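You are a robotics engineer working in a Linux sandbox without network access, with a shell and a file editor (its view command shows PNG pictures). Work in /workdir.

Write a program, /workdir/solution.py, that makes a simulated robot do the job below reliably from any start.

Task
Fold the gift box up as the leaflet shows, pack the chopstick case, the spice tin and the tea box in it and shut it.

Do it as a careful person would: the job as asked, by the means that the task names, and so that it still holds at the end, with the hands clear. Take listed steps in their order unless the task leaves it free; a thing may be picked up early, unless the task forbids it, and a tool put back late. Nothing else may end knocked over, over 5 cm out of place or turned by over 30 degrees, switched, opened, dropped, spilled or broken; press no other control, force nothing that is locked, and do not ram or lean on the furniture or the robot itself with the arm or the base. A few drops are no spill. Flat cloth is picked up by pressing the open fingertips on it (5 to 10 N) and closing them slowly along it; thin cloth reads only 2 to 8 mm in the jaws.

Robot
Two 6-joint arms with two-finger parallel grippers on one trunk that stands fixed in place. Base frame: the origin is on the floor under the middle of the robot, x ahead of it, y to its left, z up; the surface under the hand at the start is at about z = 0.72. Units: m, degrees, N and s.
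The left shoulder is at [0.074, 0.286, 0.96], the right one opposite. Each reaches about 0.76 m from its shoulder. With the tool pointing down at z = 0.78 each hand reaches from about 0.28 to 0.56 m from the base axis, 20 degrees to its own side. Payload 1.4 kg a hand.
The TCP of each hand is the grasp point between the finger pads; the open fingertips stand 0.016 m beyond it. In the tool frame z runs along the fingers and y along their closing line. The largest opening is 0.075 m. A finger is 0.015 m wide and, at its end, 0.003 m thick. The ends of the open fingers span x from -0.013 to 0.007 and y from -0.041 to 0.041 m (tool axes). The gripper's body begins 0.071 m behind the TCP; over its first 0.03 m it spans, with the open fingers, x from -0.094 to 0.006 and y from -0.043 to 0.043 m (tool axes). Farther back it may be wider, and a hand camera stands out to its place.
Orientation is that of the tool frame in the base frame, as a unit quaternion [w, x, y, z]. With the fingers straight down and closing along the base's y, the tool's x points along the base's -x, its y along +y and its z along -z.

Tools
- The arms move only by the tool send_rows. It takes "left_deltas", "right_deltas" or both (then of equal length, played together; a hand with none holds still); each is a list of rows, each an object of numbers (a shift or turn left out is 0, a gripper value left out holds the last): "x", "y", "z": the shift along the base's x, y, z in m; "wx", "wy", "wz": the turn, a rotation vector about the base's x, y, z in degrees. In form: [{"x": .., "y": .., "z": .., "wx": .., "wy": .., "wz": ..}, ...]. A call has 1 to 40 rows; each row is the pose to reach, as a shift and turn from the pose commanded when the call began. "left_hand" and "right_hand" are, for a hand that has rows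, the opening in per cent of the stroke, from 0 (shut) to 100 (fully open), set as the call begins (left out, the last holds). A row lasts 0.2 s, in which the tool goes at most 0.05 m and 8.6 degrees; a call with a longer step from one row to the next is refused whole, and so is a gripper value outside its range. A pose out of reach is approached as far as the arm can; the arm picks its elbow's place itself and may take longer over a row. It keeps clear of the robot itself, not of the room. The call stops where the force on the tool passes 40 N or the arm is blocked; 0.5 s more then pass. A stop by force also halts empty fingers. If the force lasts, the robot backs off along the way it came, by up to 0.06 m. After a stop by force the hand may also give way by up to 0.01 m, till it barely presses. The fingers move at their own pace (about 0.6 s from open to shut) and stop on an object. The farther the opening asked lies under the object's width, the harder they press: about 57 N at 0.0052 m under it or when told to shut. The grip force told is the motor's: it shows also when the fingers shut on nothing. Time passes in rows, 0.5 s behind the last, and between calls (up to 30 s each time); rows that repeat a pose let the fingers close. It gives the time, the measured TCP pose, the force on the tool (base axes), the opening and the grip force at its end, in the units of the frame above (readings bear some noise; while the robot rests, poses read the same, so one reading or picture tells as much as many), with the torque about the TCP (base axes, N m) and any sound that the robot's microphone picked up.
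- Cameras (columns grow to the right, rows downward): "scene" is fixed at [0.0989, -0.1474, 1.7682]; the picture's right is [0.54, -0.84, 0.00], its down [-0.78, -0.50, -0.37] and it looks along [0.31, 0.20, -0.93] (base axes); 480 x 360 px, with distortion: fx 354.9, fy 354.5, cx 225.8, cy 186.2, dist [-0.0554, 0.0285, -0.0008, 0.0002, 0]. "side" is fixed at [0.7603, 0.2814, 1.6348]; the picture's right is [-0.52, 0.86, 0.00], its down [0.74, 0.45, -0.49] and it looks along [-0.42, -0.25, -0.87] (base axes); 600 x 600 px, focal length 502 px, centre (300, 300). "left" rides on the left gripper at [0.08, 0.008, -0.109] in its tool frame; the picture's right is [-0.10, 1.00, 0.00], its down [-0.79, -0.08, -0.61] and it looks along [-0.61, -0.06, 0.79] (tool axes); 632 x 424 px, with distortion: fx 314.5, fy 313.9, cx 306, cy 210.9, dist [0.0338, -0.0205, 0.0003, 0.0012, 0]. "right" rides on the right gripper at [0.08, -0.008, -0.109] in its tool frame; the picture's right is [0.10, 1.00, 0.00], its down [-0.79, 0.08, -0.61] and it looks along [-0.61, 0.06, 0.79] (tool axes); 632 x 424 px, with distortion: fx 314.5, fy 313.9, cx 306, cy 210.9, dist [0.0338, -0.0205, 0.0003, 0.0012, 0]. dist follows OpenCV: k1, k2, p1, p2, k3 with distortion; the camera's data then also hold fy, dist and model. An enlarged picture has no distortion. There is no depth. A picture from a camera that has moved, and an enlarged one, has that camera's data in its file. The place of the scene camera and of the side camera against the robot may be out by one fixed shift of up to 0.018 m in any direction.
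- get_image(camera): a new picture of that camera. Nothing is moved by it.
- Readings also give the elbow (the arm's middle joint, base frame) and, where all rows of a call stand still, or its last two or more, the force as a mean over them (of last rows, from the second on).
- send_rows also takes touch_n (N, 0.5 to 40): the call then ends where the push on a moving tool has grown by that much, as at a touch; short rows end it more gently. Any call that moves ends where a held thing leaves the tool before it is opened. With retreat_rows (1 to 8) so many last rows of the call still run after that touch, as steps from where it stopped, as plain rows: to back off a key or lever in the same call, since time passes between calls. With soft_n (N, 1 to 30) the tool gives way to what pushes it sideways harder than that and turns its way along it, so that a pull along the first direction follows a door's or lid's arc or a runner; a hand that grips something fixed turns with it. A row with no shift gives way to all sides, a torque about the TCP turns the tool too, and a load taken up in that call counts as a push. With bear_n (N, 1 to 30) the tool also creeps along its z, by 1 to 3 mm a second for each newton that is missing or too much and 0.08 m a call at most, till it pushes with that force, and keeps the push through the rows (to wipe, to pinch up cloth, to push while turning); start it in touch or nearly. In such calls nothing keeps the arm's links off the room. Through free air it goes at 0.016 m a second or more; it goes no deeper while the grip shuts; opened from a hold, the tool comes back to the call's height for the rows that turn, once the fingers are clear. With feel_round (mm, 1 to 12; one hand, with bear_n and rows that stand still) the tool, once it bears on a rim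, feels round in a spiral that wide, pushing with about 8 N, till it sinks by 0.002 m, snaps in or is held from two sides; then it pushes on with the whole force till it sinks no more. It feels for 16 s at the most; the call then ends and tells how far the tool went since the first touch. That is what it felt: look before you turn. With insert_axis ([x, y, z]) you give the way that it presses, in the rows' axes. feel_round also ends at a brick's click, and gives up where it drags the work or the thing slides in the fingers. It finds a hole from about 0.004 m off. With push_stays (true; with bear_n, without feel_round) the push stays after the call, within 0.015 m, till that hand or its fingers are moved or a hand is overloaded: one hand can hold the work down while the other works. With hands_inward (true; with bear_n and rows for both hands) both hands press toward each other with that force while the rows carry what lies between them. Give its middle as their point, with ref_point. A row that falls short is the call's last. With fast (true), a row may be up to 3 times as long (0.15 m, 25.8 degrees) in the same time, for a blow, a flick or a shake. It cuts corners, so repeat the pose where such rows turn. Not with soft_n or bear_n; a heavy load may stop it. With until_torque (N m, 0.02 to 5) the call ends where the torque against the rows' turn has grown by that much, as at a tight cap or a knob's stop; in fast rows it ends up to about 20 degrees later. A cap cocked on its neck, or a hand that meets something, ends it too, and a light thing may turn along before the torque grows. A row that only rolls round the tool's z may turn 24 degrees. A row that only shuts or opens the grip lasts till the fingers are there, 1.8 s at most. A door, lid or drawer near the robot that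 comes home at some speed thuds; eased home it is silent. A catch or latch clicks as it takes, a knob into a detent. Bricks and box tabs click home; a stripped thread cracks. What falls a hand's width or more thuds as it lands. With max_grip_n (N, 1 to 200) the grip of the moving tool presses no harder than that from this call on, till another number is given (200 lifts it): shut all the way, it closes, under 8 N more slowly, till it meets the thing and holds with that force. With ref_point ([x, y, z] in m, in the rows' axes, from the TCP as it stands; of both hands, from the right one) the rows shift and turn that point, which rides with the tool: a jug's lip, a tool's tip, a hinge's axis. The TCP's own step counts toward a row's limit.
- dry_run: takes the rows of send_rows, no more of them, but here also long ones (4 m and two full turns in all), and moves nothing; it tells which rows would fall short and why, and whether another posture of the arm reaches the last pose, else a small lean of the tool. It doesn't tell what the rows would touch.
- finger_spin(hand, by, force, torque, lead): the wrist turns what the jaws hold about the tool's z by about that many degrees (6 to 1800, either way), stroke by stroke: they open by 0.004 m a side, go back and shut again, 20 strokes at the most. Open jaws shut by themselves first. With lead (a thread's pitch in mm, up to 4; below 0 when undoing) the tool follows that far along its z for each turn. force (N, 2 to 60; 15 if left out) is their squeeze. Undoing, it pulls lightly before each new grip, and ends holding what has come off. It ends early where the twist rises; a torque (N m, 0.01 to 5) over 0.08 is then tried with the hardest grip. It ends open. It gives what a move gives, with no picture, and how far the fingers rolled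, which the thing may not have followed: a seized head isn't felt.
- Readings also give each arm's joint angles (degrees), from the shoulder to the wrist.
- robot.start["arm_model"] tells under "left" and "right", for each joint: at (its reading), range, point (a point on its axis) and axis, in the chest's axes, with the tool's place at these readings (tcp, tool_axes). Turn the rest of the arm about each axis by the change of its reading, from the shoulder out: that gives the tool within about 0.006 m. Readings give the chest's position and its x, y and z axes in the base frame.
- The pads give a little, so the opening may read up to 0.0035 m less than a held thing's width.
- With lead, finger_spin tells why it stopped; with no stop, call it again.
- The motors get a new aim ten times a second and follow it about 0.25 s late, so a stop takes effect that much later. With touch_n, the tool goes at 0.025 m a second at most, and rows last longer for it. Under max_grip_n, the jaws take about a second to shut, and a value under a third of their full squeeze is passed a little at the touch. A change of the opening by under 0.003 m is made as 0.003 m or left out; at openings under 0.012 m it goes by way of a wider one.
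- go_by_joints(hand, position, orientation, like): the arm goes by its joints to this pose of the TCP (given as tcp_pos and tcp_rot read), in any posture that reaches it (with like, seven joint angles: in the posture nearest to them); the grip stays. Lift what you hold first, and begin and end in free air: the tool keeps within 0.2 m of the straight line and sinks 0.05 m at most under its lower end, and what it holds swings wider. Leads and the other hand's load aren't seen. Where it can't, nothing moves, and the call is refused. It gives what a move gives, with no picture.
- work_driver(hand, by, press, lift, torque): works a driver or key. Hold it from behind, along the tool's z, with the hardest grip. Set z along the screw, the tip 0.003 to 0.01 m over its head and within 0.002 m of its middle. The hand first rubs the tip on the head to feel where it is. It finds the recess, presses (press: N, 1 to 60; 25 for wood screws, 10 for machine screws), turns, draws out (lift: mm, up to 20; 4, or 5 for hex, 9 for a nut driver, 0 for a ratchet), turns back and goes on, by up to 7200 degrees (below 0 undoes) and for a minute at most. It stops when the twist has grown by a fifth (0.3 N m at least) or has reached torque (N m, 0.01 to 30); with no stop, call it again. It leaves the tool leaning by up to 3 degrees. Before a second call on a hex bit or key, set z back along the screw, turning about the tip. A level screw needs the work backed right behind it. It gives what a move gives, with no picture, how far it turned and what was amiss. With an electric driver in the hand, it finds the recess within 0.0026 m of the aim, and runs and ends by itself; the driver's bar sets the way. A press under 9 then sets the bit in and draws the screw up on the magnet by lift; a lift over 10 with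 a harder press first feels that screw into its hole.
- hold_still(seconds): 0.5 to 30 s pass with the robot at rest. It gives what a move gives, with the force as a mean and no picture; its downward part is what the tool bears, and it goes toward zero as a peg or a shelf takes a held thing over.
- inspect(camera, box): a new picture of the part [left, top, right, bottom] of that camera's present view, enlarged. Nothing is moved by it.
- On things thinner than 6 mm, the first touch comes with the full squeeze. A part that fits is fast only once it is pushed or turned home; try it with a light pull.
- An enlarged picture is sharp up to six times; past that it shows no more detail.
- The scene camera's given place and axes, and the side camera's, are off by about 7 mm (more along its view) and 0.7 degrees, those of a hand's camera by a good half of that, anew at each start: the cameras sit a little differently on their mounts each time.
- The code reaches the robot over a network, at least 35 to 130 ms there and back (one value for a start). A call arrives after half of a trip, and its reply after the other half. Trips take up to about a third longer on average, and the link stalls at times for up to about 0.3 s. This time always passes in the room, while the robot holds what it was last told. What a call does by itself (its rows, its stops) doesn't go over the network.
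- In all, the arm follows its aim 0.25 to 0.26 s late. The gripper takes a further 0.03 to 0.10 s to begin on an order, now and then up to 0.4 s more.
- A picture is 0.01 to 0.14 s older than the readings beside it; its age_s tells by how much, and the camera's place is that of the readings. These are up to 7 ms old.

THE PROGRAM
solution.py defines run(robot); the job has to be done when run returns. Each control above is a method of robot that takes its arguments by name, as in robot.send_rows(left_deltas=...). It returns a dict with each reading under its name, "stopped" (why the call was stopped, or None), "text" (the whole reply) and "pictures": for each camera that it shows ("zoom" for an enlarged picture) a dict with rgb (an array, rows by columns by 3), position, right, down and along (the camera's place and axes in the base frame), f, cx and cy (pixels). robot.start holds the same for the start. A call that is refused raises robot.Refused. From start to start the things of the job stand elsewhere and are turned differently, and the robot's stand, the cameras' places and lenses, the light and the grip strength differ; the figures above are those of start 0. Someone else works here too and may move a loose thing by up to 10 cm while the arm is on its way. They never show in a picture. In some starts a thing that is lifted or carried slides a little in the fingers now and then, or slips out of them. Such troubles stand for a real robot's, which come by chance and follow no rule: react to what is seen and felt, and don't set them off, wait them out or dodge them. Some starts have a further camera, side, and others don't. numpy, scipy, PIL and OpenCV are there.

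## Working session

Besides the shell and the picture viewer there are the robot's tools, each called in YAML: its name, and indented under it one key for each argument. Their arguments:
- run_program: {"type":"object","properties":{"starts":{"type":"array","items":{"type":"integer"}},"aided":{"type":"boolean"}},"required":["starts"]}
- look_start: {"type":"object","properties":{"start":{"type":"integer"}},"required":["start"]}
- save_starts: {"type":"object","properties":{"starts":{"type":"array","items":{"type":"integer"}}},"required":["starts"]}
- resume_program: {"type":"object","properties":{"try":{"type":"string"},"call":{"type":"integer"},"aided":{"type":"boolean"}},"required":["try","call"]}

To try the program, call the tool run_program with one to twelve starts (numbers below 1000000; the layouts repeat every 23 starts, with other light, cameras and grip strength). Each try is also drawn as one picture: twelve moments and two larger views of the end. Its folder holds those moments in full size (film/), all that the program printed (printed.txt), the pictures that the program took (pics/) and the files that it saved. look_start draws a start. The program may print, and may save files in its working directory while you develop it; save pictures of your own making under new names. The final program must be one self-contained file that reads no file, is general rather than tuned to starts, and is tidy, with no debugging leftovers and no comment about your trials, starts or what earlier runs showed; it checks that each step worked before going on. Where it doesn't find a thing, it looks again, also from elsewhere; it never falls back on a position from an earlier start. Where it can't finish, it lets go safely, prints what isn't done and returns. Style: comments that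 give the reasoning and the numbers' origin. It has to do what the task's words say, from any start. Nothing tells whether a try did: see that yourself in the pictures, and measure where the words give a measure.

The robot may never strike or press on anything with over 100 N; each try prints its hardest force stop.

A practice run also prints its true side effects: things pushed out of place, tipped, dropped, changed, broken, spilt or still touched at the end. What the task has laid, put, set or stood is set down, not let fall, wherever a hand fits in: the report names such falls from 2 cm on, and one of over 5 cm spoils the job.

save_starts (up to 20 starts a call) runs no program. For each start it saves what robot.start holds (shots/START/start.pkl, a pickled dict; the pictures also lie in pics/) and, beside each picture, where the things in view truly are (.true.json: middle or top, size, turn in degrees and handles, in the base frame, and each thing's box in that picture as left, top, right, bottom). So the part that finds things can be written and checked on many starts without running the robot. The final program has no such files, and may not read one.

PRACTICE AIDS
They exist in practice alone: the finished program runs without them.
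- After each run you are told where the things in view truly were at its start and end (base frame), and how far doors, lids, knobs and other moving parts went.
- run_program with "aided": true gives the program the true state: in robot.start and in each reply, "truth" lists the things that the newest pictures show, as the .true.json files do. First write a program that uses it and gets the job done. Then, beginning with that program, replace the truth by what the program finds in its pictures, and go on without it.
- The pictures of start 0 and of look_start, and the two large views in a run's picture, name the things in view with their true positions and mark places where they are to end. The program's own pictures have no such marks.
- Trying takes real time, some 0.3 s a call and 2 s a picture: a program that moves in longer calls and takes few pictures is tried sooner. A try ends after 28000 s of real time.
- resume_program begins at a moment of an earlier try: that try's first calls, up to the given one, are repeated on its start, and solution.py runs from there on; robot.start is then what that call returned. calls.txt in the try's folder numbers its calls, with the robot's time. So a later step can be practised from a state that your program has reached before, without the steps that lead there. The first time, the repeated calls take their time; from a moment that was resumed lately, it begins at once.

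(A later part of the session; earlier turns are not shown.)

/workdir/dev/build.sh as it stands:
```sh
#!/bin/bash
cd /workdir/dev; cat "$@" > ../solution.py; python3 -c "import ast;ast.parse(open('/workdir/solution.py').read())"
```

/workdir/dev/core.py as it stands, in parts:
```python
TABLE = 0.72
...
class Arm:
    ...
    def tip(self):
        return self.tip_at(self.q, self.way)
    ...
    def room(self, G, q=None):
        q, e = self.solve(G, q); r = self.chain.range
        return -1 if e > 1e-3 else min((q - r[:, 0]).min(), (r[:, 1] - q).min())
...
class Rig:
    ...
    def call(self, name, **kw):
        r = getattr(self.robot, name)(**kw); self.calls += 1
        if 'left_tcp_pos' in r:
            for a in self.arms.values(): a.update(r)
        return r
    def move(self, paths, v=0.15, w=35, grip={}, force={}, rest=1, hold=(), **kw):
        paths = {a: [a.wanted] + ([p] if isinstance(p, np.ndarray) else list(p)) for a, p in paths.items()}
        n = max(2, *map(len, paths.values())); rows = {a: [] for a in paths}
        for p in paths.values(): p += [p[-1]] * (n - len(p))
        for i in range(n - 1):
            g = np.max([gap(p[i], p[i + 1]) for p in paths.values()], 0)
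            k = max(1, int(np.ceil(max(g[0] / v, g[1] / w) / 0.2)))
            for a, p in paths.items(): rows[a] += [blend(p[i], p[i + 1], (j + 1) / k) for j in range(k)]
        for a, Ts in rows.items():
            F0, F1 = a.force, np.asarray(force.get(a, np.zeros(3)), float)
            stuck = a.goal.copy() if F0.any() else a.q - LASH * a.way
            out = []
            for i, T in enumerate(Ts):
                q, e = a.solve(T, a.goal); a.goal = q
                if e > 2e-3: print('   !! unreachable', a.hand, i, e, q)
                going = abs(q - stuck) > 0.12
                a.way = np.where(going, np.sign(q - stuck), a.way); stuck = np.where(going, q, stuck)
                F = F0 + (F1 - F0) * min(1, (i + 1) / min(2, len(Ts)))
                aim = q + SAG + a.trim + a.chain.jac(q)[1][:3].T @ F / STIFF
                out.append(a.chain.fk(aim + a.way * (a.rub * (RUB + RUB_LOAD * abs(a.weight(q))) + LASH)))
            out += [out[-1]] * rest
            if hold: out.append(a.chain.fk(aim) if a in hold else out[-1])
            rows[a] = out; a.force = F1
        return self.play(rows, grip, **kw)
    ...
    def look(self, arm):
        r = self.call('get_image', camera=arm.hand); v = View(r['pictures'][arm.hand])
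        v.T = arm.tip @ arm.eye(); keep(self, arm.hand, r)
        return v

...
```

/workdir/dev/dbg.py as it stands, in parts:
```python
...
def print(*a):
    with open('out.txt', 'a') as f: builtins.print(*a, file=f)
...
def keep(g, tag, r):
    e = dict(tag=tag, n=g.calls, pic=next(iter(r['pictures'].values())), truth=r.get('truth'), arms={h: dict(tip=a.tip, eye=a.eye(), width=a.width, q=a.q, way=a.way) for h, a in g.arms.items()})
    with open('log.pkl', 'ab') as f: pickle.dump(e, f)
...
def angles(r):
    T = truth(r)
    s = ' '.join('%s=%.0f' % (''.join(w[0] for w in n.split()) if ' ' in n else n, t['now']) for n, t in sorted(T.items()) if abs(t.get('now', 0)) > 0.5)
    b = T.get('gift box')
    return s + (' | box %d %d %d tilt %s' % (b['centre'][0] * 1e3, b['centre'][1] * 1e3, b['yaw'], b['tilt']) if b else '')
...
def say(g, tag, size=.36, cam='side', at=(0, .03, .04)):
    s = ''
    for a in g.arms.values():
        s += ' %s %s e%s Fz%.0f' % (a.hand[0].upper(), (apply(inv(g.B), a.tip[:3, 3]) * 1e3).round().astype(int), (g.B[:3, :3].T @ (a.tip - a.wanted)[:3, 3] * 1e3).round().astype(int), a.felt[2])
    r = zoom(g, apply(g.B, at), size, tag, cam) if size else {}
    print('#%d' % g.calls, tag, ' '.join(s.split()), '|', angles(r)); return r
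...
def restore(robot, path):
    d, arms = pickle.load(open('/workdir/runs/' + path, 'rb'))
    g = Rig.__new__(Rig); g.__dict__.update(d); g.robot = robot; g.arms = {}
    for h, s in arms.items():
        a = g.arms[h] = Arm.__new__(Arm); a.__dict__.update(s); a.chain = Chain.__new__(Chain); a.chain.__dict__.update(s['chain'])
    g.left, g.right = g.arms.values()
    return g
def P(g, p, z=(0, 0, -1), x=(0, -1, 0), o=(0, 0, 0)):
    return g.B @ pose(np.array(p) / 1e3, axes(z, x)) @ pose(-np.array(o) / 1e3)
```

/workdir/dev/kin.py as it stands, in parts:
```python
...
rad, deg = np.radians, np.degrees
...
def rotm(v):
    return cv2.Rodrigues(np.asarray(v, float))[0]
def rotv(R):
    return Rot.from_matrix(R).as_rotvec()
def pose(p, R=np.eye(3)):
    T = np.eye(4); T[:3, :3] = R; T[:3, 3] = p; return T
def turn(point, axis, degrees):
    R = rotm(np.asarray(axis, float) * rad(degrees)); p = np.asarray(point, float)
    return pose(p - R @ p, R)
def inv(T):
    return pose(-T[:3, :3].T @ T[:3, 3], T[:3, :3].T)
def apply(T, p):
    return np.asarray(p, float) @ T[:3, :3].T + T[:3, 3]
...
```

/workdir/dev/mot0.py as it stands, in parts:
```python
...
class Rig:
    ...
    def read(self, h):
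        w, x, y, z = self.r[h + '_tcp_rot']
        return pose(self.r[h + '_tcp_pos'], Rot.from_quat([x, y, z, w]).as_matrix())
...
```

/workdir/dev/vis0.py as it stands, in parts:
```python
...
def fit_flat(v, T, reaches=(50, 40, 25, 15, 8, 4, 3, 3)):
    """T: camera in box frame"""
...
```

```bash
cd /workdir; cat runs/007_start4/out.txt; python3 dev/sheet.py 007 4 400
```

```text
#52 down L [1 0 4] e[0 0 0] Fz10 R [130 81 10] e[ 0 -1 -1] Fz3 | 
#53 press L [1 0 4] e[0 0 0] Fz9 R [131 82 9] e[ 0 0 -2] Fz2 | 
#54 in L [0 0 4] e[0 0 0] Fz11 R [128 82 9] e[19 1 -2] Fz7 | 
 | box 337 65 -90 tilt 0
#56 up L [0 0 4] e[0 0 0] Fz10 R [113 83 21] e[ 7 2 -5] Fz-4 | 
 | box 337 65 -90 tilt 0
#60 down L [1 0 4] e[1 0 0] Fz11 R [128 82 6] e[-1 0 1] Fz2 | 
#61 press L [1 0 4] e[1 0 0] Fz10 R [130 81 4] e[ 1 -1 -2] Fz3 | 
#62 in L [1 0 4] e[0 0 0] Fz10 R [123 80 2] e[16 -1 -3] Fz3 | 
 | box 337 65 -90 tilt 0
#64 up L [1 0 4] e[0 0 0] Fz10 R [111 79 17] e[ 7 -3 -4] Fz-2 | 
 | box 337 65 -90 tilt 0
#68 down L [1 0 4] e[0 0 0] Fz10 R [153 82 3] e[-1 0 1] Fz4 | 
#69 press L [1 0 4] e[0 0 0] Fz10 R [153 81 2] e[ 0 -1 -1] Fz3 | 
#70 in L [1 1 4] e[0 0 0] Fz9 R [151 81 1] e[19 -1 -2] Fz13 | 
 | box 337 65 -90 tilt 0
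#72 up L [0 0 4] e[0 0 0] Fz11 R [133 83 14] e[ 4 1 -4] Fz-4 | 
 | box 337 66 -90 tilt 0
#76 down L [1 0 4] e[0 0 0] Fz9 R [153 82 0] e[-1 0 0] Fz0 | 
#77 press L [1 0 4] e[0 0 0] Fz10 R [153 80 -1] e[ 0 -2 -2] Fz3 | 
#78 in L [0 0 4] e[0 0 0] Fz10 R [146 79 -2] e[15 -2 -2] Fz5 | 
 | box 337 66 -90 tilt 0
#80 up L [1 0 4] e[0 0 0] Fz10 R [128 79 15] e[ 0 -3 0] Fz-3 | 
rbe=1 | box 337 66 -90 tilt 0
```

View /workdir/dev/t.png

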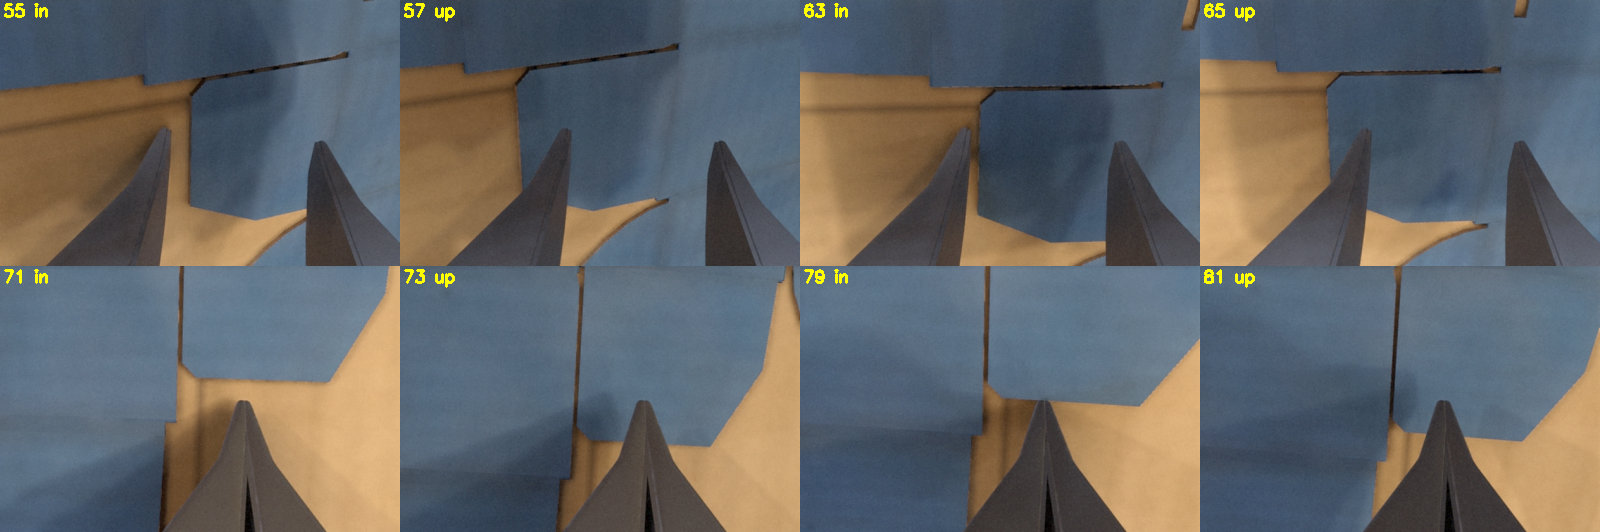

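```bash
cd /workdir; cat >> dev/core.py <<'E'
def level(B, at):
    p = apply(inv(B), at); R = rotm([0, 0, np.arctan2(B[1, 0], B[0, 0])])
    return pose([*(at - R @ p)[:2], TABLE], R)
def locate(g, a):
    v = g.look(a)
    T, res, ok, C, _, _ = fit_flat(v, inv(g.B) @ v.T, (25, 15, 8, 4, 3, 3))
    B = v.T @ inv(T); g.B = level(B, a.tip[:3, 3])
    print('locate', (ok & (abs(res) < 1.5)).sum(), g.B[:2, 3] * 1e3, deg(rotv(B[:3, :3])), 'tip z', apply(inv(B), a.tip[:3, 3])[2:] * 1e3, a.tip[2:3, 3] * 1e3 - 720)
E
cat >> dev/dbg.py <<'E'
def close(g, a, tag):
    r = g.call('inspect', camera=a.hand, box=[150, 70, 450, 270]); keep(g, tag, r); print('      ', angles(r)); return r
E
cat > dev/e3.py <<'E'
def run(robot):
    g = restore(robot, '006_start4/cp_cal.pkl'); L, R = g.left, g.right
    zl, xl = (.5, .1, -1), (1, 0, 0)
    g.move({L: P(g, (0, 0, 60), zl, xl)})
    g.move({L: P(g, (0, 0, 4), zl, xl)}, v=.05)
    g.move({L: L.wanted}, force={L: [0, 0, -14]}, hold=[L])
    F = lambda x, z: {R: g.B[:3, :3] @ [x, 0, z]}
    for x0, y0, t, kind in ((140, 82, 20, 'flat'), (136, 185, 15, 'edge'), (140, -82, 5, 'edge'), (218, 0, 10, 'flat')):
        t = rad(t); zr = (-np.sin(t), 0, -np.cos(t))
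        xr, o, w = ((0, -1, 0), (0, -21, 0), .04) if kind == 'flat' else ((-1, 0, 0), (5, 0, 0), 0)
        Q = lambda dx, z: P(g, (x0 + dx, y0, z), zr, xr, o)
        print(kind, R.room(Q(0, 0)))
        if R.room(Q(0, 0)) < 0: zr = (-np.sin(t), .3, -np.cos(t))
        g.move({R: Q(4, 40)}, grip={R: w}); locate(g, R)
        g.move({R: Q(3, 0)}, v=.05, force=F(0, -1)); say(g, 'down', 0)
        T = R.tip; S = lambda dx, z: pose(g.B[:3, :3] @ [dx / 1e3, 0, z / 1e3]) @ T
        g.move({R: S(-4, 0)}, v=.005, force=F(-3, -1)); say(g, 'in', 0); close(g, R, 'in')
        g.move({R: S(-5, 5)}, v=.005, force=F(-3, 0)); say(g, 'up', 0); close(g, R, 'up')
        g.move({R: S(-7, 12)}, v=.01, force=F(-3, 0)); say(g, 'up', 0); close(g, R, 'up')
        g.move({R: [Q(15, 12), Q(15, 70)]}, v=.05); close(g, R, 'off')
E
dev/build.sh kin.py vis0.py core.py dbg.py e3.py
```

```text
(no output)
```

resume_program:
  try: "006_start4"
  call: 47
  aided: true

```text
start 4: the program ran to its end; ended at 160 s after 51 calls; force stops 0; side effects: gift box is still touched; picture: runs/008_start4/film.png
truly, at the start (base frame, m): gift box middle [0.332, 0.069, 0.721], turned -90.0 degrees; chopstick case middle [0.431, 0.337, 0.728], turned 170.0 degrees; gift box inside top [0.336, 0.069, 0.722], turned -90.0 degrees; spice tin middle [0.288, -0.252, 0.729], turned 9.0 degrees; tea box middle [0.471, -0.228, 0.729], turned 17.0 degrees; gift box right inner wall middle [0.332, -0.119, 0.721], turned to 0.0 degrees (shut 90.0, open 0.0); gift box right wall top middle [0.332, -0.087, 0.721], turned to 0.0 degrees (shut 90.0, open 0.0); gift box right outer wall middle [0.332, -0.053, 0.721], turned to -0.0 degrees (shut 90.0, open 0.0); gift box left outer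 wall middle [0.333, 0.191, 0.721], turned to -0.0 degrees (shut 90.0, open 0.0); gift box left back ear middle [0.418, 0.182, 0.721], turned to 0.0 degrees (shut 90.0, open 0.0); gift box back wall middle [0.419, 0.068, 0.721], turned to -0.0 degrees (shut 90.0, open 0.0); gift box right front ear middle [0.247, -0.044, 0.721], turned to -0.0 degrees (shut 90.0, open 0.0); gift box left wall top middle [0.333, 0.224, 0.721], turned to 0.0 degrees (shut 90.0, open 0.0); gift box right back ear middle [0.417, -0.045, 0.721], turned to 0.0 degrees (shut 90.0, open 0.0); gift box left front ear middle [0.247, 0.182, 0.721], turned to -0.0 degrees (shut 90.0, open 0.0); gift box front wall middle [0.246, 0.069, 0.721], turned to 0.0 degrees (shut 90.0, open 0.0)
truly, at the end (base frame, m): gift box middle [0.337, 0.065, 0.721], turned -90.0 degrees; chopstick case middle [0.431, 0.337, 0.728], turned 170.0 degrees; gift box inside top [0.341, 0.065, 0.722], turned -90.0 degrees; spice tin middle [0.288, -0.252, 0.729], turned 9.0 degrees; tea box middle [0.471, -0.228, 0.729], turned 17.0 degrees; gift box front wall middle [0.25, 0.065, 0.721], turned to 0.0 degrees (shut 90.0, open 0.0); gift box back wall middle [0.424, 0.065, 0.721], turned to 0.0 degrees (shut 90.0, open 0.0); gift box left outer wall middle [0.337, 0.187, 0.721], turned to 0.0 degrees (shut 90.0, open 0.0); gift box right outer wall middle [0.337, -0.057, 0.721], turned to 0.0 degrees (shut 90.0, open 0.0); gift box left front ear middle [0.252, 0.178, 0.721], turned to -0.0 degrees (shut 90.0, open 0.0); gift box right inner wall middle [0.337, -0.123, 0.721], turned to -0.0 degrees (shut 90.0, open 0.0); gift box left back ear middle [0.422, 0.178, 0.721], turned to 0.0 degrees (shut 90.0, open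 0.0); gift box right wall top middle [0.337, -0.09, 0.721], turned to 0.0 degrees (shut 90.0, open 0.0); gift box right back ear middle [0.422, -0.048, 0.721], turned to 0.0 degrees (shut 90.0, open 0.0); gift box left wall top middle [0.337, 0.22, 0.721], turned to -0.0 degrees (shut 90.0, open 0.0); gift box right front ear middle [0.251, -0.048, 0.721], turned to 0.0 degrees (shut 90.0, open 0.0)
truly, parts that move: gift box right inner wall turns from 90 (shut) to 0 (open) degrees: 0 at the start, 0 to 0 on the way, -0 at the end; gift box right wall top turns from 90 (shut) to 0 (open) degrees: 0 at the start, 0 to 0 on the way, 0 at the end; gift box right outer wall turns from 90 (shut) to 0 (open) degrees: -0 at the start, -0 to -0 on the way, 0 at the end; gift box left outer wall turns from 90 (shut) to 0 (open) degrees: -0 at the start, -0 to -0 on the way, 0 at the end; gift box left back ear turns from 90 (shut) to 0 (open) degrees: 0 at the start, 0 to 0 on the way, 0 at the end; gift box back wall turns from 90 (shut) to 0 (open) degrees: -0 at the start, -0 to -0 on the way, 0 at the end; gift box right front ear turns from 90 (shut) to 0 (open) degrees: -0 at the start, -0 to -0 on the way, 0 at the end; gift box left wall top turns from 90 (shut) to 0 (open) degrees: 0 at the start, 0 to 0 on the way, -0 at the end
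```

```bash
cd /workdir; cat runs/008_start4/out.txt; python3 dev/sheet.py 008 4 400 in up off
```

```text
flat 61.59442963602787
locate 167 [337.5  65.4] [  0.1  -0.  -89.9] tip z [46.6] [46.2]
#53 down L [-4 -5 4] e[-1 0 -1] Fz14 R [124 78 6] e[ 0 -4 -1] Fz3 | 
#54 in L [-4 -5 4] e[-1 0 -1] Fz14 R [118 79 8] e[-2 1 2] Fz4 | 
        | box 337 65 -90 tilt 0
#56 up L [-4 -5 4] e[-1 0 -1] Fz13 R [105 74 16] e[-14 -4 5] Fz-4 | 
        | box 337 65 -90 tilt 0
#58 up L [-4 -5 4] e[-1 0 -1] Fz12 R [104 76 22] e[-13 -1 4] Fz-3 | 
        | box 337 65 -90 tilt 0
        | box 337 65 -90 tilt 0
edge 14.02017773956483
locate 106 [337.8  66.8] [ -0.   -0.1 -89.9] tip z [38.6] [38.9]
#64 down L [-2 -5 4] e[-1 0 -1] Fz13 R [147 182 -1] e[ 3 -3 0] Fz8 | 
#65 in L [-2 -5 4] e[ 0 0 -1] Fz14 R [136 177 0] e[-7 -5 2] Fz-2 | 
        | box 337 65 -90 tilt 0
#67 up L [-2 -5 4] e[ 0 0 -1] Fz13 R [133 180 5] e[-9 -1 1] Fz-3 | 
        | box 337 65 -90 tilt 0
#69 up L [-2 -5 4] e[ 0 0 -1] Fz13 R [131 181 11] e[-9 -1 0] Fz-2 | 
        | box 337 65 -90 tilt 0
        | box 337 65 -90 tilt 0
edge -1
   !! unreachable right 6 0.01650169476351298 [ 37.2  15.3 142.6   5.3  92.8 118. ]
   !! unreachable right 7 0.03616030055120034 [ 43.2  12.  148.7   2.1  96.3 118. ]
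   !! unreachable right 8 0.06001752178518422 [ 50.4   9.2 153.9   0.1 100.2 118. ]
   ! 73 ['right hand out of reach, approached as far as the arm can: row 6 (row 6: joint 6 at its end (1 is at the shoulder); short by 0.007 m and 1.0 degrees)']
locate 122 [335.3  65.7] [ -0.    0.2 -89.7] tip z [48.4] [48.1]
   !! unreachable right 0 0.015066338074004705 [ 50.5  12.2 154.5  -3.4 100.2 118. ]
   !! unreachable right 1 0.030130380070567578 [ 50.6  15.3 155.   -7.  100.2 118. ]
   !! unreachable right 2 0.04519245296052344 [ 50.7  18.5 155.3 -10.5 100.2 118. ]
   !! unreachable right 3 0.06025285156376876 [ 50.8  21.8 155.5 -14.1 100.2 118. ]
#75 down L [-3 -3 4] e[-1 0 -1] Fz13 R [157 14 13] e[ 5 108 18] Fz3 | 
   ! 77 ['right hand out of reach, approached as far as the arm can: row 24 (row 24: joint 6 at its end (1 is at the shoulder); short by 0.003 m and 1.0 degrees)']
   ! 78 ['right hand out of reach, approached as far as the arm can: row 23 (row 23: joint 6 at its end (1 is at the shoulder); short by 0.003 m and 1.0 degrees)']
#78 in L [-3 -3 4] e[-1 0 -1] Fz14 R [146 99 30] e[-6 84 17] Fz2 | 
        | box 337 65 -90 tilt 0
#80 up L [-3 -3 4] e[-1 0 -1] Fz13 R [142 102 35] e[-10 88 17] Fz-2 | 
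        | box 337 65 -90 tilt 0
#82 up L [-3 -3 4] e[-1 0 -1] Fz11 R [143 100 38] e[-7 86 13] Fz-4 | 
        | box 337 65 -90 tilt 0
   !! unreachable right 0 0.0036072258277187767 [ 33.4  23.6 137.8   2.4  91.2 118. ]
   !! unreachable right 1 0.007618715128618679 [ 34.7  22.6 140.3   0.7  92.  118. ]
   !! unreachable right 2 0.011918651015883084 [ 36.   21.6 142.7  -1.   92.8 118. ]
   !! unreachable right 3 0.016534604267868534 [ 37.5  20.7 145.1  -2.7  93.7 118. ]
   !! unreachable right 4 0.021496642908184177 [ 39.   19.9 147.3  -4.3  94.6 118. ]
   !! unreachable right 5 0.02683737413545124 [ 40.7  19.1 149.5  -5.8  95.5 118. ]
   !! unreachable right 6 0.03259189230743875 [ 42.5  18.4 151.7  -7.3  96.5 118. ]
   !! unreachable right 7 0.03879758936626623 [ 44.4  17.7 153.7  -8.7  97.5 118. ]
   !! unreachable right 8 0.045493771946877926 [ 46.4  17.2 155.7 -10.   98.6 118. ]
   !! unreachable right 9 0.05272101682423233 [ 48.6  16.7 157.5 -11.3  99.7 118. ]
   !! unreachable right 10 0.052655943104837094 [ 48.6  13.4 157.2  -7.7  99.7 118. ]
   !! unreachable right 11 0.05259094442789615 [ 48.6  10.2 156.8  -4.   99.7 118. ]
   !! unreachable right 12 0.052526020682033124 [ 48.6   7.1 156.3  -0.4  99.7 118. ]
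   !! unreachable right 13 0.05246117175604603 [ 48.5   4.2 155.6   3.2  99.7 118. ]
   !! unreachable right 14 0.05239639753890894 [ 48.5   1.4 154.8   6.7  99.6 118. ]
   !! unreachable right 15 0.05233169791976995 [ 48.5  -1.1 153.9  10.2  99.6 118. ]
        | box 337 65 -90 tilt 0
flat 56.44241667836502
locate 106 [337.   65.7] [  0.2  -0.3 -89.9] tip z [58.3] [57.7]
#88 down L [-3 -4 4] e[ 0 0 -1] Fz13 R [206 84 17] e[ 6 84 14] Fz2 | 
#91 in L [-4 -4 4] e[-1 0 -1] Fz13 R [200 175 32] e[-3 91 15] Fz1 | 
        | box 337 65 -90 tilt 0
#93 up L [-4 -4 4] e[-1 0 -1] Fz12 R [194 178 40] e[-8 94 17] Fz-1 | 
        | box 337 65 -90 tilt 0
#95 up L [-4 -4 4] e[-1 0 -1] Fz12 R [195 174 41] e[-5 91 12] Fz-2 | 
        | box 337 65 -90 tilt 0
        | box 337 65 -90 tilt 0
```

View /workdir/dev/t.png

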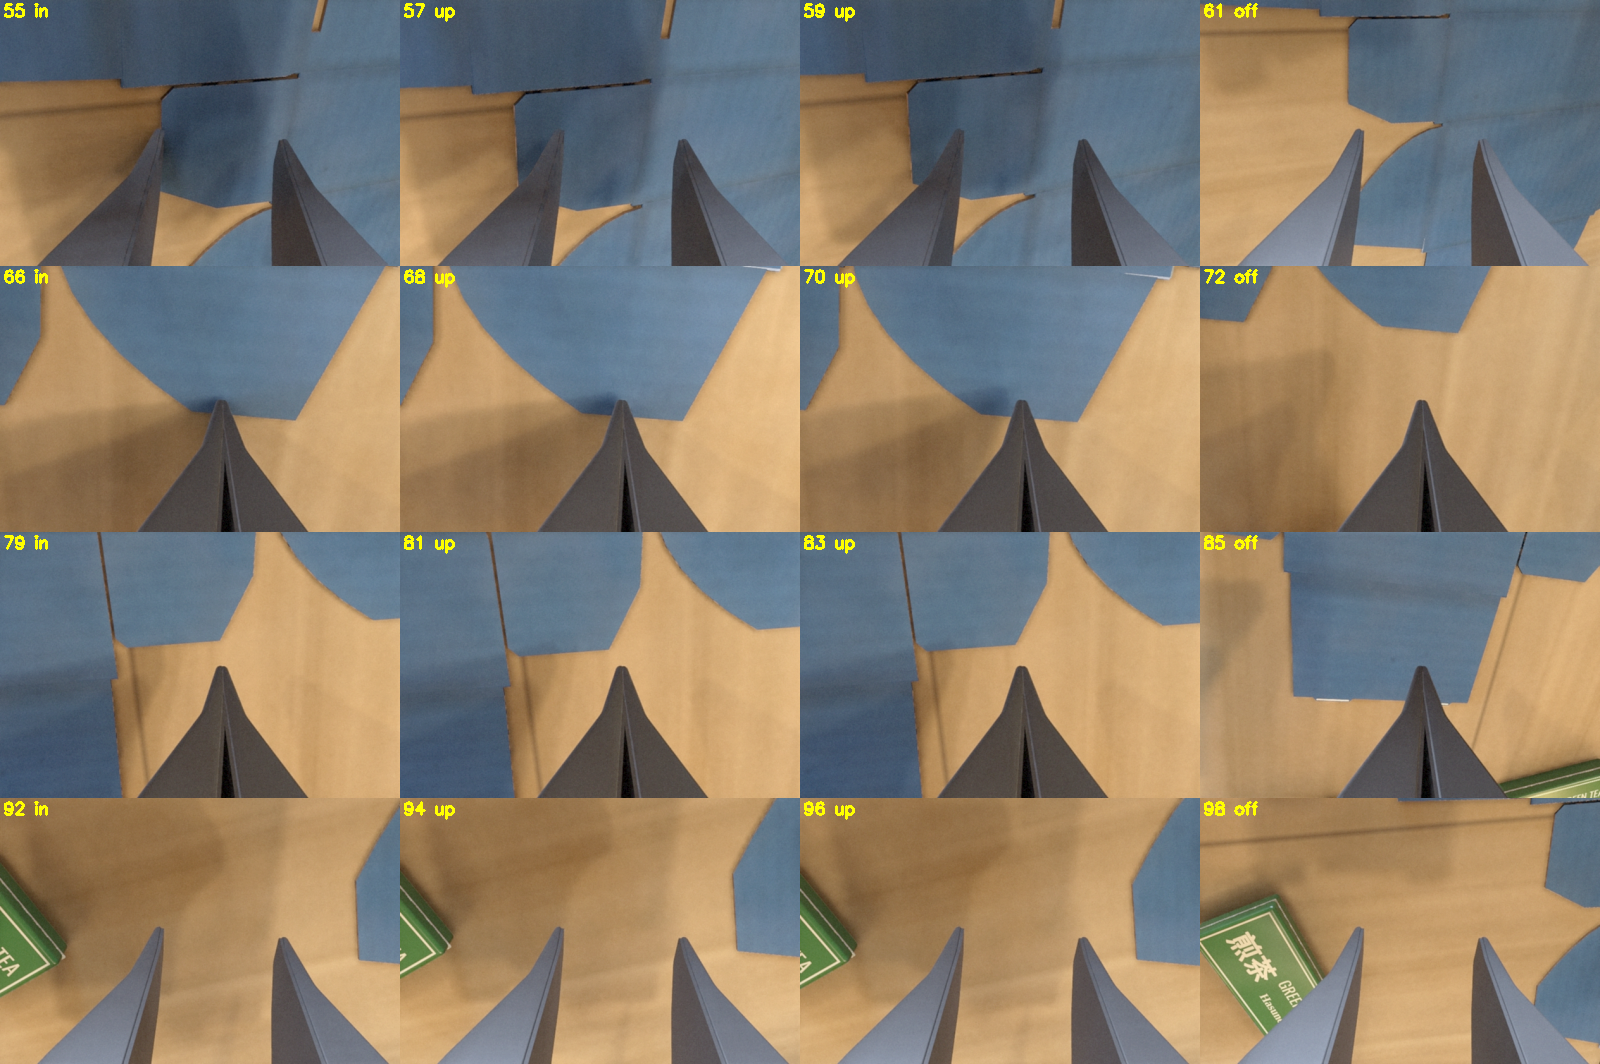

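```bash
cd /workdir; python3 - <<'E'
s=open('/workdir/dev/core.py').read()
s=s.replace("rest=1, hold=(), **kw","rest=1, hold=(), lead=1, **kw").replace("aim + a.way * (a.rub","aim + lead * a.way * (a.rub").replace("if e > 2e-3: print('   !! unreachable', a.hand, i, e, q)","if e > 3e-3: raise RuntimeError(('unreachable', a.hand, i, e, q))").replace("min(2, len(Ts))","min(4, len(Ts))")
open('/workdir/dev/core.py','w').write(s)
E
cat > dev/e3.py <<'E'
def run(robot):
    g = restore(robot, '006_start4/cp_cal.pkl'); L, R = g.left, g.right
    zl, xl = (.3, .1, -1), (1, 0, 0)
    g.move({L: P(g, (-20, 60, 60), zl, xl)})
    g.move({L: P(g, (-20, 60, 4), zl, xl)}, v=.05)
    g.move({L: L.wanted}, force={L: [0, 0, -18]}, hold=[L])
    F = lambda x, z: {R: g.B[:3, :3] @ [x, 0, z]}
    for x0, y0, t, kind in ((140, 82, 15, 'flat'), (140, 82, 45, 'flat'), (136, 185, 15, 'edge'), (218, 0, 25, 'flat')):
        t = rad(t); zr = (-np.sin(t), 0, -np.cos(t))
        xr, o, w = ((0, -1, 0), (0, -21, 0), .04) if kind == 'flat' else ((-1, 0, 0), (5, 0, 0), 0)
        Q = lambda dx, z: P(g, (x0 + dx, y0, z), zr, xr, o)
        g.move({R: Q(4, 40)}, grip={R: w}); locate(g, R)
        g.move({R: Q(3, 0)}, v=.05)
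        g.move({R: Q(3, 0)}, force=F(0, -4)); say(g, 'down', 0)
        T = R.tip; S = lambda dx, z: pose(g.B[:3, :3] @ [dx / 1e3, 0, z / 1e3]) @ T
        for f in (3, 5, 7):
            g.move({R: [S(-2, 0)] * 3}, force=F(-f, -4), lead=0); say(g, 'in%d' % f, 0)
        close(g, R, 'in')
        g.move({R: S(-4, 4)}, v=.005, force=F(-5, 0)); say(g, 'up', 0); close(g, R, 'up')
        g.move({R: S(-7, 12)}, v=.01, force=F(-4, 0)); say(g, 'up', 0); close(g, R, 'up')
        g.move({R: [Q(15, 12), Q(15, 70)]}, v=.05); close(g, R, 'off')
E
dev/build.sh kin.py vis0.py core.py dbg.py e3.py
cat > dev/last <<'E'
#!/bin/bash
cd /workdir; r=$(ls runs | tail -1); echo $r; cat runs/$r/out.txt; [ -n "$1" ] && python3 dev/sheet.py $r "$@"; true
E
chmod +x dev/last
```

```text
(no output)
```

resume_program:
  try: "006_start4"
  call: 47
  aided: true

```text
start 4: the program ran to its end; ended at 134 s after 59 calls; force stops 0; side effects: gift box back is still touched; picture: runs/009_start4/film.png
truly, at the start (base frame, m): gift box middle [0.332, 0.069, 0.721], turned -90.0 degrees; chopstick case middle [0.431, 0.337, 0.728], turned 170.0 degrees; gift box inside top [0.336, 0.069, 0.722], turned -90.0 degrees; spice tin middle [0.288, -0.252, 0.729], turned 9.0 degrees; tea box middle [0.471, -0.228, 0.729], turned 17.0 degrees; gift box right inner wall middle [0.332, -0.119, 0.721], turned to 0.0 degrees (shut 90.0, open 0.0); gift box right wall top middle [0.332, -0.087, 0.721], turned to 0.0 degrees (shut 90.0, open 0.0); gift box right outer wall middle [0.332, -0.053, 0.721], turned to -0.0 degrees (shut 90.0, open 0.0); gift box left outer wall middle [0.333, 0.191, 0.721], turned to -0.0 degrees (shut 90.0, open 0.0); gift box left back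 ear middle [0.418, 0.182, 0.721], turned to 0.0 degrees (shut 90.0, open 0.0); gift box back wall middle [0.419, 0.068, 0.721], turned to -0.0 degrees (shut 90.0, open 0.0); gift box right front ear middle [0.247, -0.044, 0.721], turned to -0.0 degrees (shut 90.0, open 0.0); gift box left wall top middle [0.333, 0.224, 0.721], turned to 0.0 degrees (shut 90.0, open 0.0); gift box right back ear middle [0.417, -0.045, 0.721], turned to 0.0 degrees (shut 90.0, open 0.0); gift box left front ear middle [0.247, 0.182, 0.721], turned to -0.0 degrees (shut 90.0, open 0.0); gift box front wall middle [0.246, 0.069, 0.721], turned to 0.0 degrees (shut 90.0, open 0.0)
truly, at the end (base frame, m): gift box middle [0.333, 0.068, 0.721], turned -90.0 degrees; chopstick case middle [0.431, 0.337, 0.728], turned 170.0 degrees; gift box inside top [0.337, 0.068, 0.722], turned -90.0 degrees; spice tin middle [0.288, -0.252, 0.729], turned 9.0 degrees; tea box middle [0.471, -0.228, 0.729], turned 17.0 degrees; gift box back wall middle [0.42, 0.068, 0.721], turned to 0.0 degrees (shut 90.0, open 0.0); gift box left back ear middle [0.419, 0.181, 0.721], turned to 0.0 degrees (shut 90.0, open 0.0); gift box right inner wall middle [0.332, -0.12, 0.721], turned to 0.0 degrees (shut 90.0, open 0.0); gift box right wall top middle [0.332, -0.087, 0.721], turned to -0.0 degrees (shut 90.0, open 0.0); gift box left outer wall middle [0.334, 0.19, 0.721], turned to 0.0 degrees (shut 90.0, open 0.0); gift box lid middle [0.506, 0.067, 0.721], turned to 0.0 degrees (shut 90.0, open 0.0); gift box right outer wall middle [0.333, -0.054, 0.721], turned to 0.0 degrees (shut 90.0, open 0.0); gift box right back ear middle [0.418, -0.046, 0.721], turned to 0.0 degrees (shut 90.0, open 0.0); gift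 box left lid wing middle [0.508, 0.173, 0.721], turned to 0.0 degrees (shut 90.0, open 0.0); gift box left wall top middle [0.334, 0.223, 0.721], turned to -0.0 degrees (shut 90.0, open 0.0); gift box front wall middle [0.247, 0.068, 0.721], turned to -0.0 degrees (shut 90.0, open 0.0)
truly, parts that move: gift box right inner wall turns from 90 (shut) to 0 (open) degrees: 0 at the start, 0 to 0 on the way, 0 at the end; gift box right wall top turns from 90 (shut) to 0 (open) degrees: 0 at the start, 0 to 0 on the way, -0 at the end; gift box right outer wall turns from 90 (shut) to 0 (open) degrees: -0 at the start, -0 to -0 on the way, 0 at the end; gift box left outer wall turns from 90 (shut) to 0 (open) degrees: -0 at the start, -0 to -0 on the way, 0 at the end; gift box left back ear turns from 90 (shut) to 0 (open) degrees: 0 at the start, 0 to 0 on the way, 0 at the end; gift box back wall turns from 90 (shut) to 0 (open) degrees: -0 at the start, -0 to -0 on the way, 0 at the end; gift box right front ear turns from 90 (shut) to 0 (open) degrees: -0 at the start, -0 to -0 on the way, -0 at the end; gift box left wall top turns from 90 (shut) to 0 (open) degrees: 0 at the start, 0 to 0 on the way, -0 at the end
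```

```bash
/workdir/dev/last 4 360 in up off
```

```text
009_start4
locate 156 [332.5  68.8] [  0.   0. -90.] tip z [44.6] [43.7]
#54 down L [-20 58 2] e[-1 -3 -3] Fz18 R [123 82 4] e[ 0 0 -2] Fz0 | 
#55 in3 L [-20 58 2] e[-1 -3 -3] Fz18 R [122 81 4] e[1 0 1] Fz3 | 
#56 in5 L [-20 58 2] e[-1 -3 -3] Fz18 R [121 81 4] e[0 0 1] Fz3 | 
#57 in7 L [-20 58 2] e[-1 -3 -3] Fz18 R [120 81 5] e[-1 0 2] Fz3 | 
        | box 333 68 -90 tilt 0
#59 up L [-20 58 2] e[-1 -3 -3] Fz18 R [100 80 13] e[-19 -2 5] Fz-3 | 
        | box 333 68 -90 tilt 0
#61 up L [-20 58 2] e[-1 -3 -3] Fz17 R [99 82 19] e[-17 0 4] Fz-4 | 
        | box 333 68 -90 tilt 0
        | box 333 68 -90 tilt 0
locate 155 [333.7  68.4] [ -0.1   0.1 -90.1] tip z [54.8] [53.6]
#68 down L [-21 57 2] e[-1 -2 -3] Fz17 R [128 84 13] e[ 0 2 -2] Fz5 | 
#69 in3 L [-21 57 2] e[-1 -2 -3] Fz16 R [128 84 14] e[1 0 1] Fz4 | 
#70 in5 L [-21 57 2] e[-1 -2 -3] Fz17 R [127 84 15] e[0 0 2] Fz4 | 
#71 in7 L [-21 57 2] e[-1 -2 -3] Fz16 R [127 85 15] e[0 1 2] Fz4 | 
        | box 333 68 -90 tilt 0
#73 up L [-21 57 2] e[-1 -2 -3] Fz18 R [115 79 19] e[-10 -4 2] Fz-3 | 
        | box 333 68 -90 tilt 0
#75 up L [-21 57 2] e[-1 -2 -3] Fz18 R [113 84 28] e[-8 0 3] Fz-4 | 
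        | box 333 68 -90 tilt 0
        | box 333 68 -90 tilt 0
locate 107 [334.   70.3] [  0.1  -0.4 -90. ] tip z [38.7] [39.5]
#82 down L [-19 57 2] e[-1 -2 -3] Fz16 R [144 187 -2] e[0 2 0] Fz5 | 
#83 in3 L [-19 57 2] e[-1 -2 -3] Fz16 R [143 187 -1] e[1 0 1] Fz3 | 
#84 in5 L [-19 57 2] e[-1 -2 -3] Fz17 R [142 187 0] e[0 0 1] Fz4 | 
#85 in7 L [-19 57 2] e[-1 -2 -3] Fz17 R [121 179 4] e[-21 -7 6] Fz2 | 
        | box 333 68 -90 tilt 0
#87 up L [-19 57 2] e[-1 -2 -3] Fz18 R [115 181 10] e[-26 -6 7] Fz-3 | 
        | box 333 68 -90 tilt 0
#89 up L [-19 57 2] e[-1 -2 -3] Fz18 R [114 182 18] e[-23 -5 7] Fz-2 | 
        | box 333 68 -90 tilt 0
        | box 333 68 -90 tilt 0
locate 164 [334.2  68.7] [  0.1   0.  -90.1] tip z [49.2] [48.4]
#96 down L [-20 56 2] e[ 0 -2 -3] Fz16 R [204 -2 7] e[ 2 -2 -1] Fz7 | 
#97 in3 L [-20 56 2] e[ 0 -2 -3] Fz17 R [203 -2 8] e[0 1 1] Fz4 | 
#98 in5 L [-20 56 2] e[ 0 -2 -3] Fz17 R [202 -1 8] e[0 1 1] Fz5 | 
#99 in7 L [-20 56 2] e[ 0 -2 -3] Fz17 R [202 -2 9] e[-1 1 1] Fz4 | 
        | box 333 68 -90 tilt 0
#101 up L [-20 56 2] e[ 0 -2 -3] Fz16 R [187 3 18] e[-13 5 6] Fz-2 | 
        | box 333 68 -90 tilt 0
#103 up L [-20 56 2] e[ 0 -2 -3] Fz16 R [185 1 25] e[-12 4 5] Fz-3 | 
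        | box 333 68 -90 tilt 0
        | box 333 68 -90 tilt 0
```

View /workdir/dev/t.png

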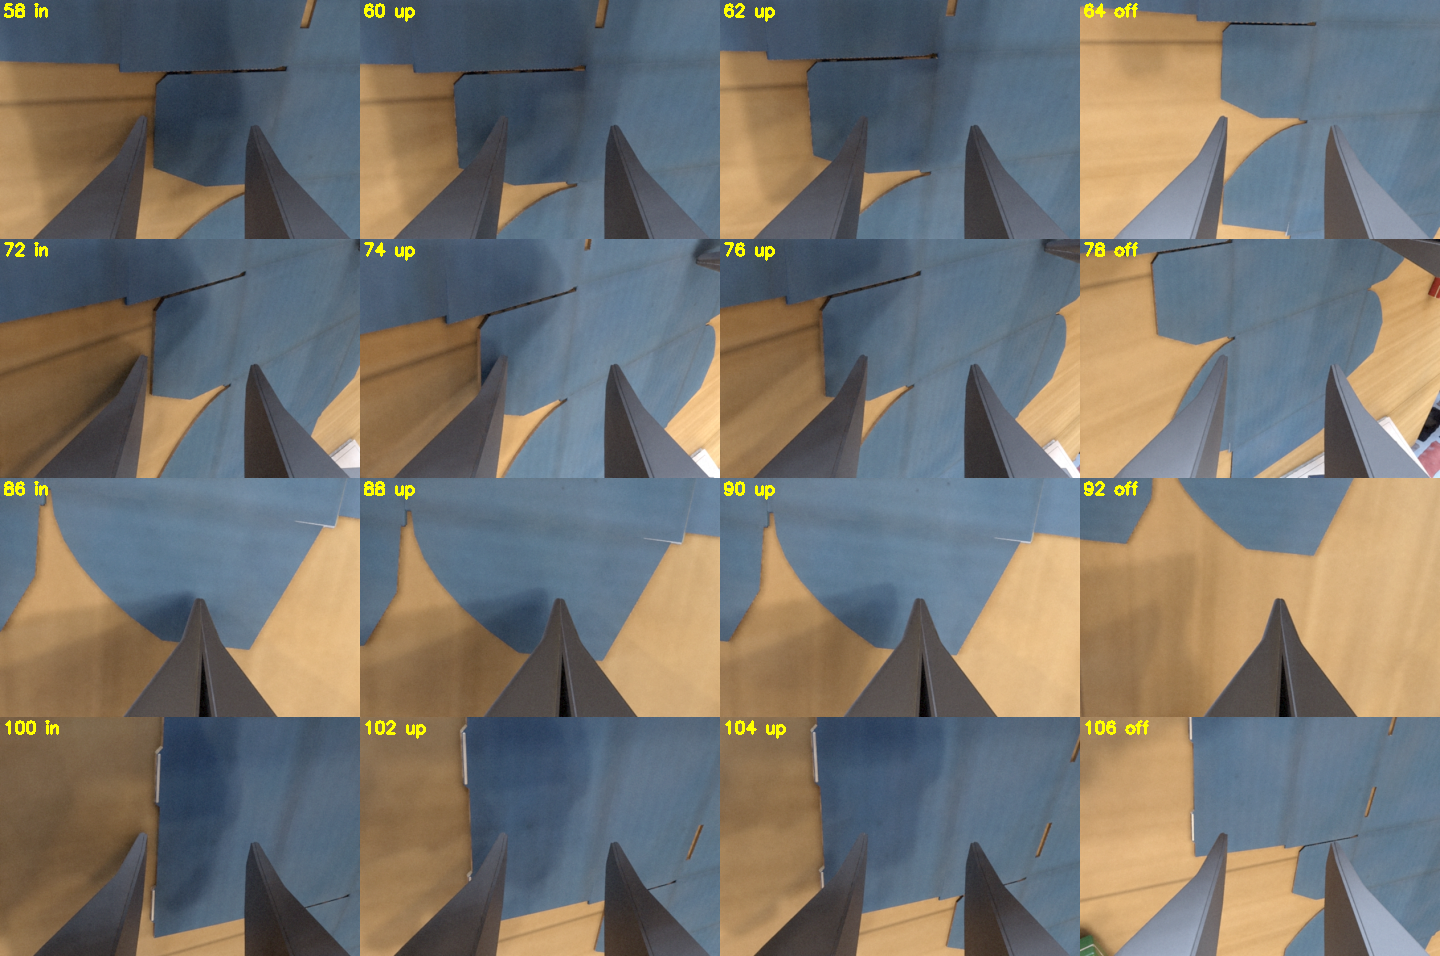

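```bash
cd /workdir; cat > dev/e3.py <<'E'
def run(robot):
    g = restore(robot, '006_start4/cp_cal.pkl'); L, R = g.left, g.right
    F = lambda x, z: g.B[:3, :3] @ [x, 0, z]
    # one hand: pinch
    Q = lambda z: P(g, (140 + 5 - 35, 82, z))
    g.move({R: Q(40)}, grip={R: .07}); locate(g, R)
    g.move({R: Q(1)}, v=.05)
    g.move({R: Q(1)}, force={R: F(0, -12)}); say(g, 'down', 0); close(g, R, 'down')
    g.move({R: [Q(1)] * 8}, force={R: F(0, -12)}, grip={R: .03}, max_grip_n=8); say(g, 'in %.4f' % R.width, 0); close(g, R, 'in')
    T = R.wanted; A = apply(g.B, [.08, 0, 0])
    for an in (6, 25):
        g.move({R: turn(A, g.B[:3, 1], -an) @ T}, force={R: F(0, -10)}, w=8); say(g, 'up %.4f' % R.width, 0); close(g, R, 'up')
    g.move({R: pose([0, 0, .05]) @ R.wanted}, grip={R: .075}, max_grip_n=200); close(g, R, 'off'); locate(g, R)
    zl, xl = (.3, .1, -1), (1, 0, 0)
    for x0, y0, t in ((218, 0, 15), (136, 185, 35)):
        t = rad(t); zr = (-np.sin(t), .3 * (y0 > 100), -np.cos(t))
        Q = lambda dx, z: P(g, (x0 + dx, y0, z), zr, (0, -1, 0), (0, -21, 0))
        g.move({R: Q(4, 40), L: P(g, (-20, y0 * .7, 40), zl, xl)}, grip={R: .04}); locate(g, R)
        g.move({R: Q(4, 0), L: P(g, (-20, y0 * .7, 3), zl, xl)}, v=.05)
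        g.move({R: R.wanted, L: L.wanted}, force={R: F(0, -4), L: F(0, -8)}); say(g, 'down', 0)
        g.move({R: R.wanted, L: pose(F(.008, 0)) @ L.wanted}, v=.005, force={R: F(-3, -4), L: F(9, -8)}); say(g, 'in', 0); close(g, R, 'in')
        T = R.tip; S = lambda dx, z: pose(F(dx / 1e3, z / 1e3)) @ T
        g.move({R: S(-1, 4)}, v=.005, force={R: F(-3, 0)}); say(g, 'up', 0); close(g, R, 'up')
        g.move({R: S(-3, 15)}, v=.01, force={R: F(-3, 0)}); say(g, 'up', 0); close(g, R, 'up')
        g.move({R: [Q(15, 12), Q(15, 70)], L: [L.wanted, pose([0, 0, .04]) @ L.wanted]}, v=.05); locate(g, R)
E
dev/build.sh kin.py vis0.py core.py dbg.py e3.py
```

```text
(no output)
```

resume_program:
  try: "006_start4"
  call: 47
  aided: true

```text
start 4: the program crashed; ended at 78 s after 9 calls; force stops 0; side effects: gift box back is still touched; gift box right back ear is still touched; picture: runs/010_start4/film.png
truly, at the start (base frame, m): gift box middle [0.332, 0.069, 0.721], turned -90.0 degrees; chopstick case middle [0.431, 0.337, 0.728], turned 170.0 degrees; gift box inside top [0.336, 0.069, 0.722], turned -90.0 degrees; spice tin middle [0.288, -0.252, 0.729], turned 9.0 degrees; tea box middle [0.471, -0.228, 0.729], turned 17.0 degrees; gift box right inner wall middle [0.332, -0.119, 0.721], turned to 0.0 degrees (shut 90.0, open 0.0); gift box right wall top middle [0.332, -0.087, 0.721], turned to 0.0 degrees (shut 90.0, open 0.0); gift box right outer wall middle [0.332, -0.053, 0.721], turned to -0.0 degrees (shut 90.0, open 0.0); gift box left outer wall middle [0.333, 0.191, 0.721], turned to -0.0 degrees (shut 90.0, open 0.0); gift box left back ear middle [0.418, 0.182, 0.721], turned to 0.0 degrees (shut 90.0, open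 0.0); gift box back wall middle [0.419, 0.068, 0.721], turned to -0.0 degrees (shut 90.0, open 0.0); gift box right front ear middle [0.247, -0.044, 0.721], turned to -0.0 degrees (shut 90.0, open 0.0); gift box left wall top middle [0.333, 0.224, 0.721], turned to 0.0 degrees (shut 90.0, open 0.0); gift box right back ear middle [0.417, -0.045, 0.721], turned to 0.0 degrees (shut 90.0, open 0.0); gift box left front ear middle [0.247, 0.182, 0.721], turned to -0.0 degrees (shut 90.0, open 0.0); gift box front wall middle [0.246, 0.069, 0.721], turned to 0.0 degrees (shut 90.0, open 0.0)
truly, at the end (base frame, m): gift box middle [0.333, 0.068, 0.721], turned -90.0 degrees; chopstick case middle [0.431, 0.337, 0.728], turned 170.0 degrees; gift box inside top [0.337, 0.068, 0.722], turned -90.0 degrees; spice tin middle [0.288, -0.252, 0.729], turned 9.0 degrees; tea box middle [0.471, -0.228, 0.729], turned 17.0 degrees; gift box right back ear middle [0.417, -0.045, 0.724], turned to 7.7 degrees (shut 90.0, open 0.0); gift box right outer wall middle [0.332, -0.054, 0.721], turned to 0.0 degrees (shut 90.0, open 0.0); gift box right lid wing middle [0.506, -0.039, 0.721], turned to 0.0 degrees (shut 90.0, open 0.0); gift box right wall top middle [0.332, -0.087, 0.721], turned to -0.0 degrees (shut 90.0, open 0.0); gift box back wall middle [0.42, 0.068, 0.721], turned to -0.0 degrees (shut 90.0, open 0.0); gift box right inner wall middle [0.332, -0.12, 0.721], turned to -0.0 degrees (shut 90.0, open 0.0); gift box lid middle [0.505, 0.067, 0.721], turned to 0.0 degrees (shut 90.0, open 0.0); gift box right front ear middle [0.247, -0.045, 0.721], turned to 0.0 degrees (shut 90.0, open 0.0); gift box front wall middle [0.246, 0.069, 0.721], turned to 0.0 degrees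 (shut 90.0, open 0.0); gift box tuck flap middle [0.588, 0.067, 0.721], turned to -0.0 degrees (shut 90.0, open 0.0); gift box left back ear middle [0.418, 0.181, 0.721], turned to 0.0 degrees (shut 90.0, open 0.0)
truly, parts that move: gift box right inner wall turns from 90 (shut) to 0 (open) degrees: 0 at the start, 0 to 0 on the way, -0 at the end; gift box right wall top turns from 90 (shut) to 0 (open) degrees: 0 at the start, 0 to 0 on the way, -0 at the end; gift box right outer wall turns from 90 (shut) to 0 (open) degrees: -0 at the start, -0 to -0 on the way, 0 at the end; gift box left outer wall turns from 90 (shut) to 0 (open) degrees: -0 at the start, -0 to -0 on the way, -0 at the end; gift box left back ear turns from 90 (shut) to 0 (open) degrees: 0 at the start, 0 to 0 on the way, 0 at the end; gift box back wall turns from 90 (shut) to 0 (open) degrees: -0 at the start, -0 to -0 on the way, -0 at the end; gift box right front ear turns from 90 (shut) to 0 (open) degrees: -0 at the start, -0 to -0 on the way, 0 at the end; gift box left wall top turns from 90 (shut) to 0 (open) degrees: 0 at the start, 0 to 0 on the way, 0 at the end
Traceback (most recent call last):
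  File "solution.py", line 372, in run
    g.move({R: turn(A, g.B[:3, 1], -an) @ T}, force={R: F(0, -10)}, w=8); say(g, 'up %.4f' % R.width, 0); close(g, R, 'up')
    ~~~~~~^^^^^^^^^^^^^^^^^^^^^^^^^^^^^^^^^^^^^^^^^^^^^^^^^^^^^^^^^^^^^^
  File "solution.py", line 234, in move
    if e > 3e-3: raise RuntimeError(('unreachable', a.hand, i, e, q))
                 ^^^^^^^^^^^^^^^^^^^^^^^^^^^^^^^^^^^^^^^^^^^^^^^^^^^^
RuntimeError: ('unreachable', 'right', 11, np.float64(0.014175437246076925), array([ 41.8,  87.6,  17.9,  88.1, 109.2,  40.7]))
```

```bash
/workdir/dev/last 4 360 down in up off
```

```text
010_start4
locate 149 [332.2  69.5] [  0.2  -0.  -89.9] tip z [39.4] [38.7]
#51 down L [-293 -62 181] e[-2 -1 1] Fz1 R [111 82 -2] e[ 1 0 -3] Fz11 | 
        | box 332 69 -90 tilt 0
#53 in 0.0627 L [-293 -62 181] e[-2 -1 1] Fz-0 R [109 81 -2] e[-1 -1 -3] Fz10 | 
       rbe=1 | box 333 68 -90 tilt 0
#55 up 0.0624 L [-293 -62 181] e[-2 -1 1] Fz1 R [109 81 1] e[-1 0 -3] Fz10 | 
       rbe=8 | box 333 68 -90 tilt 0
```

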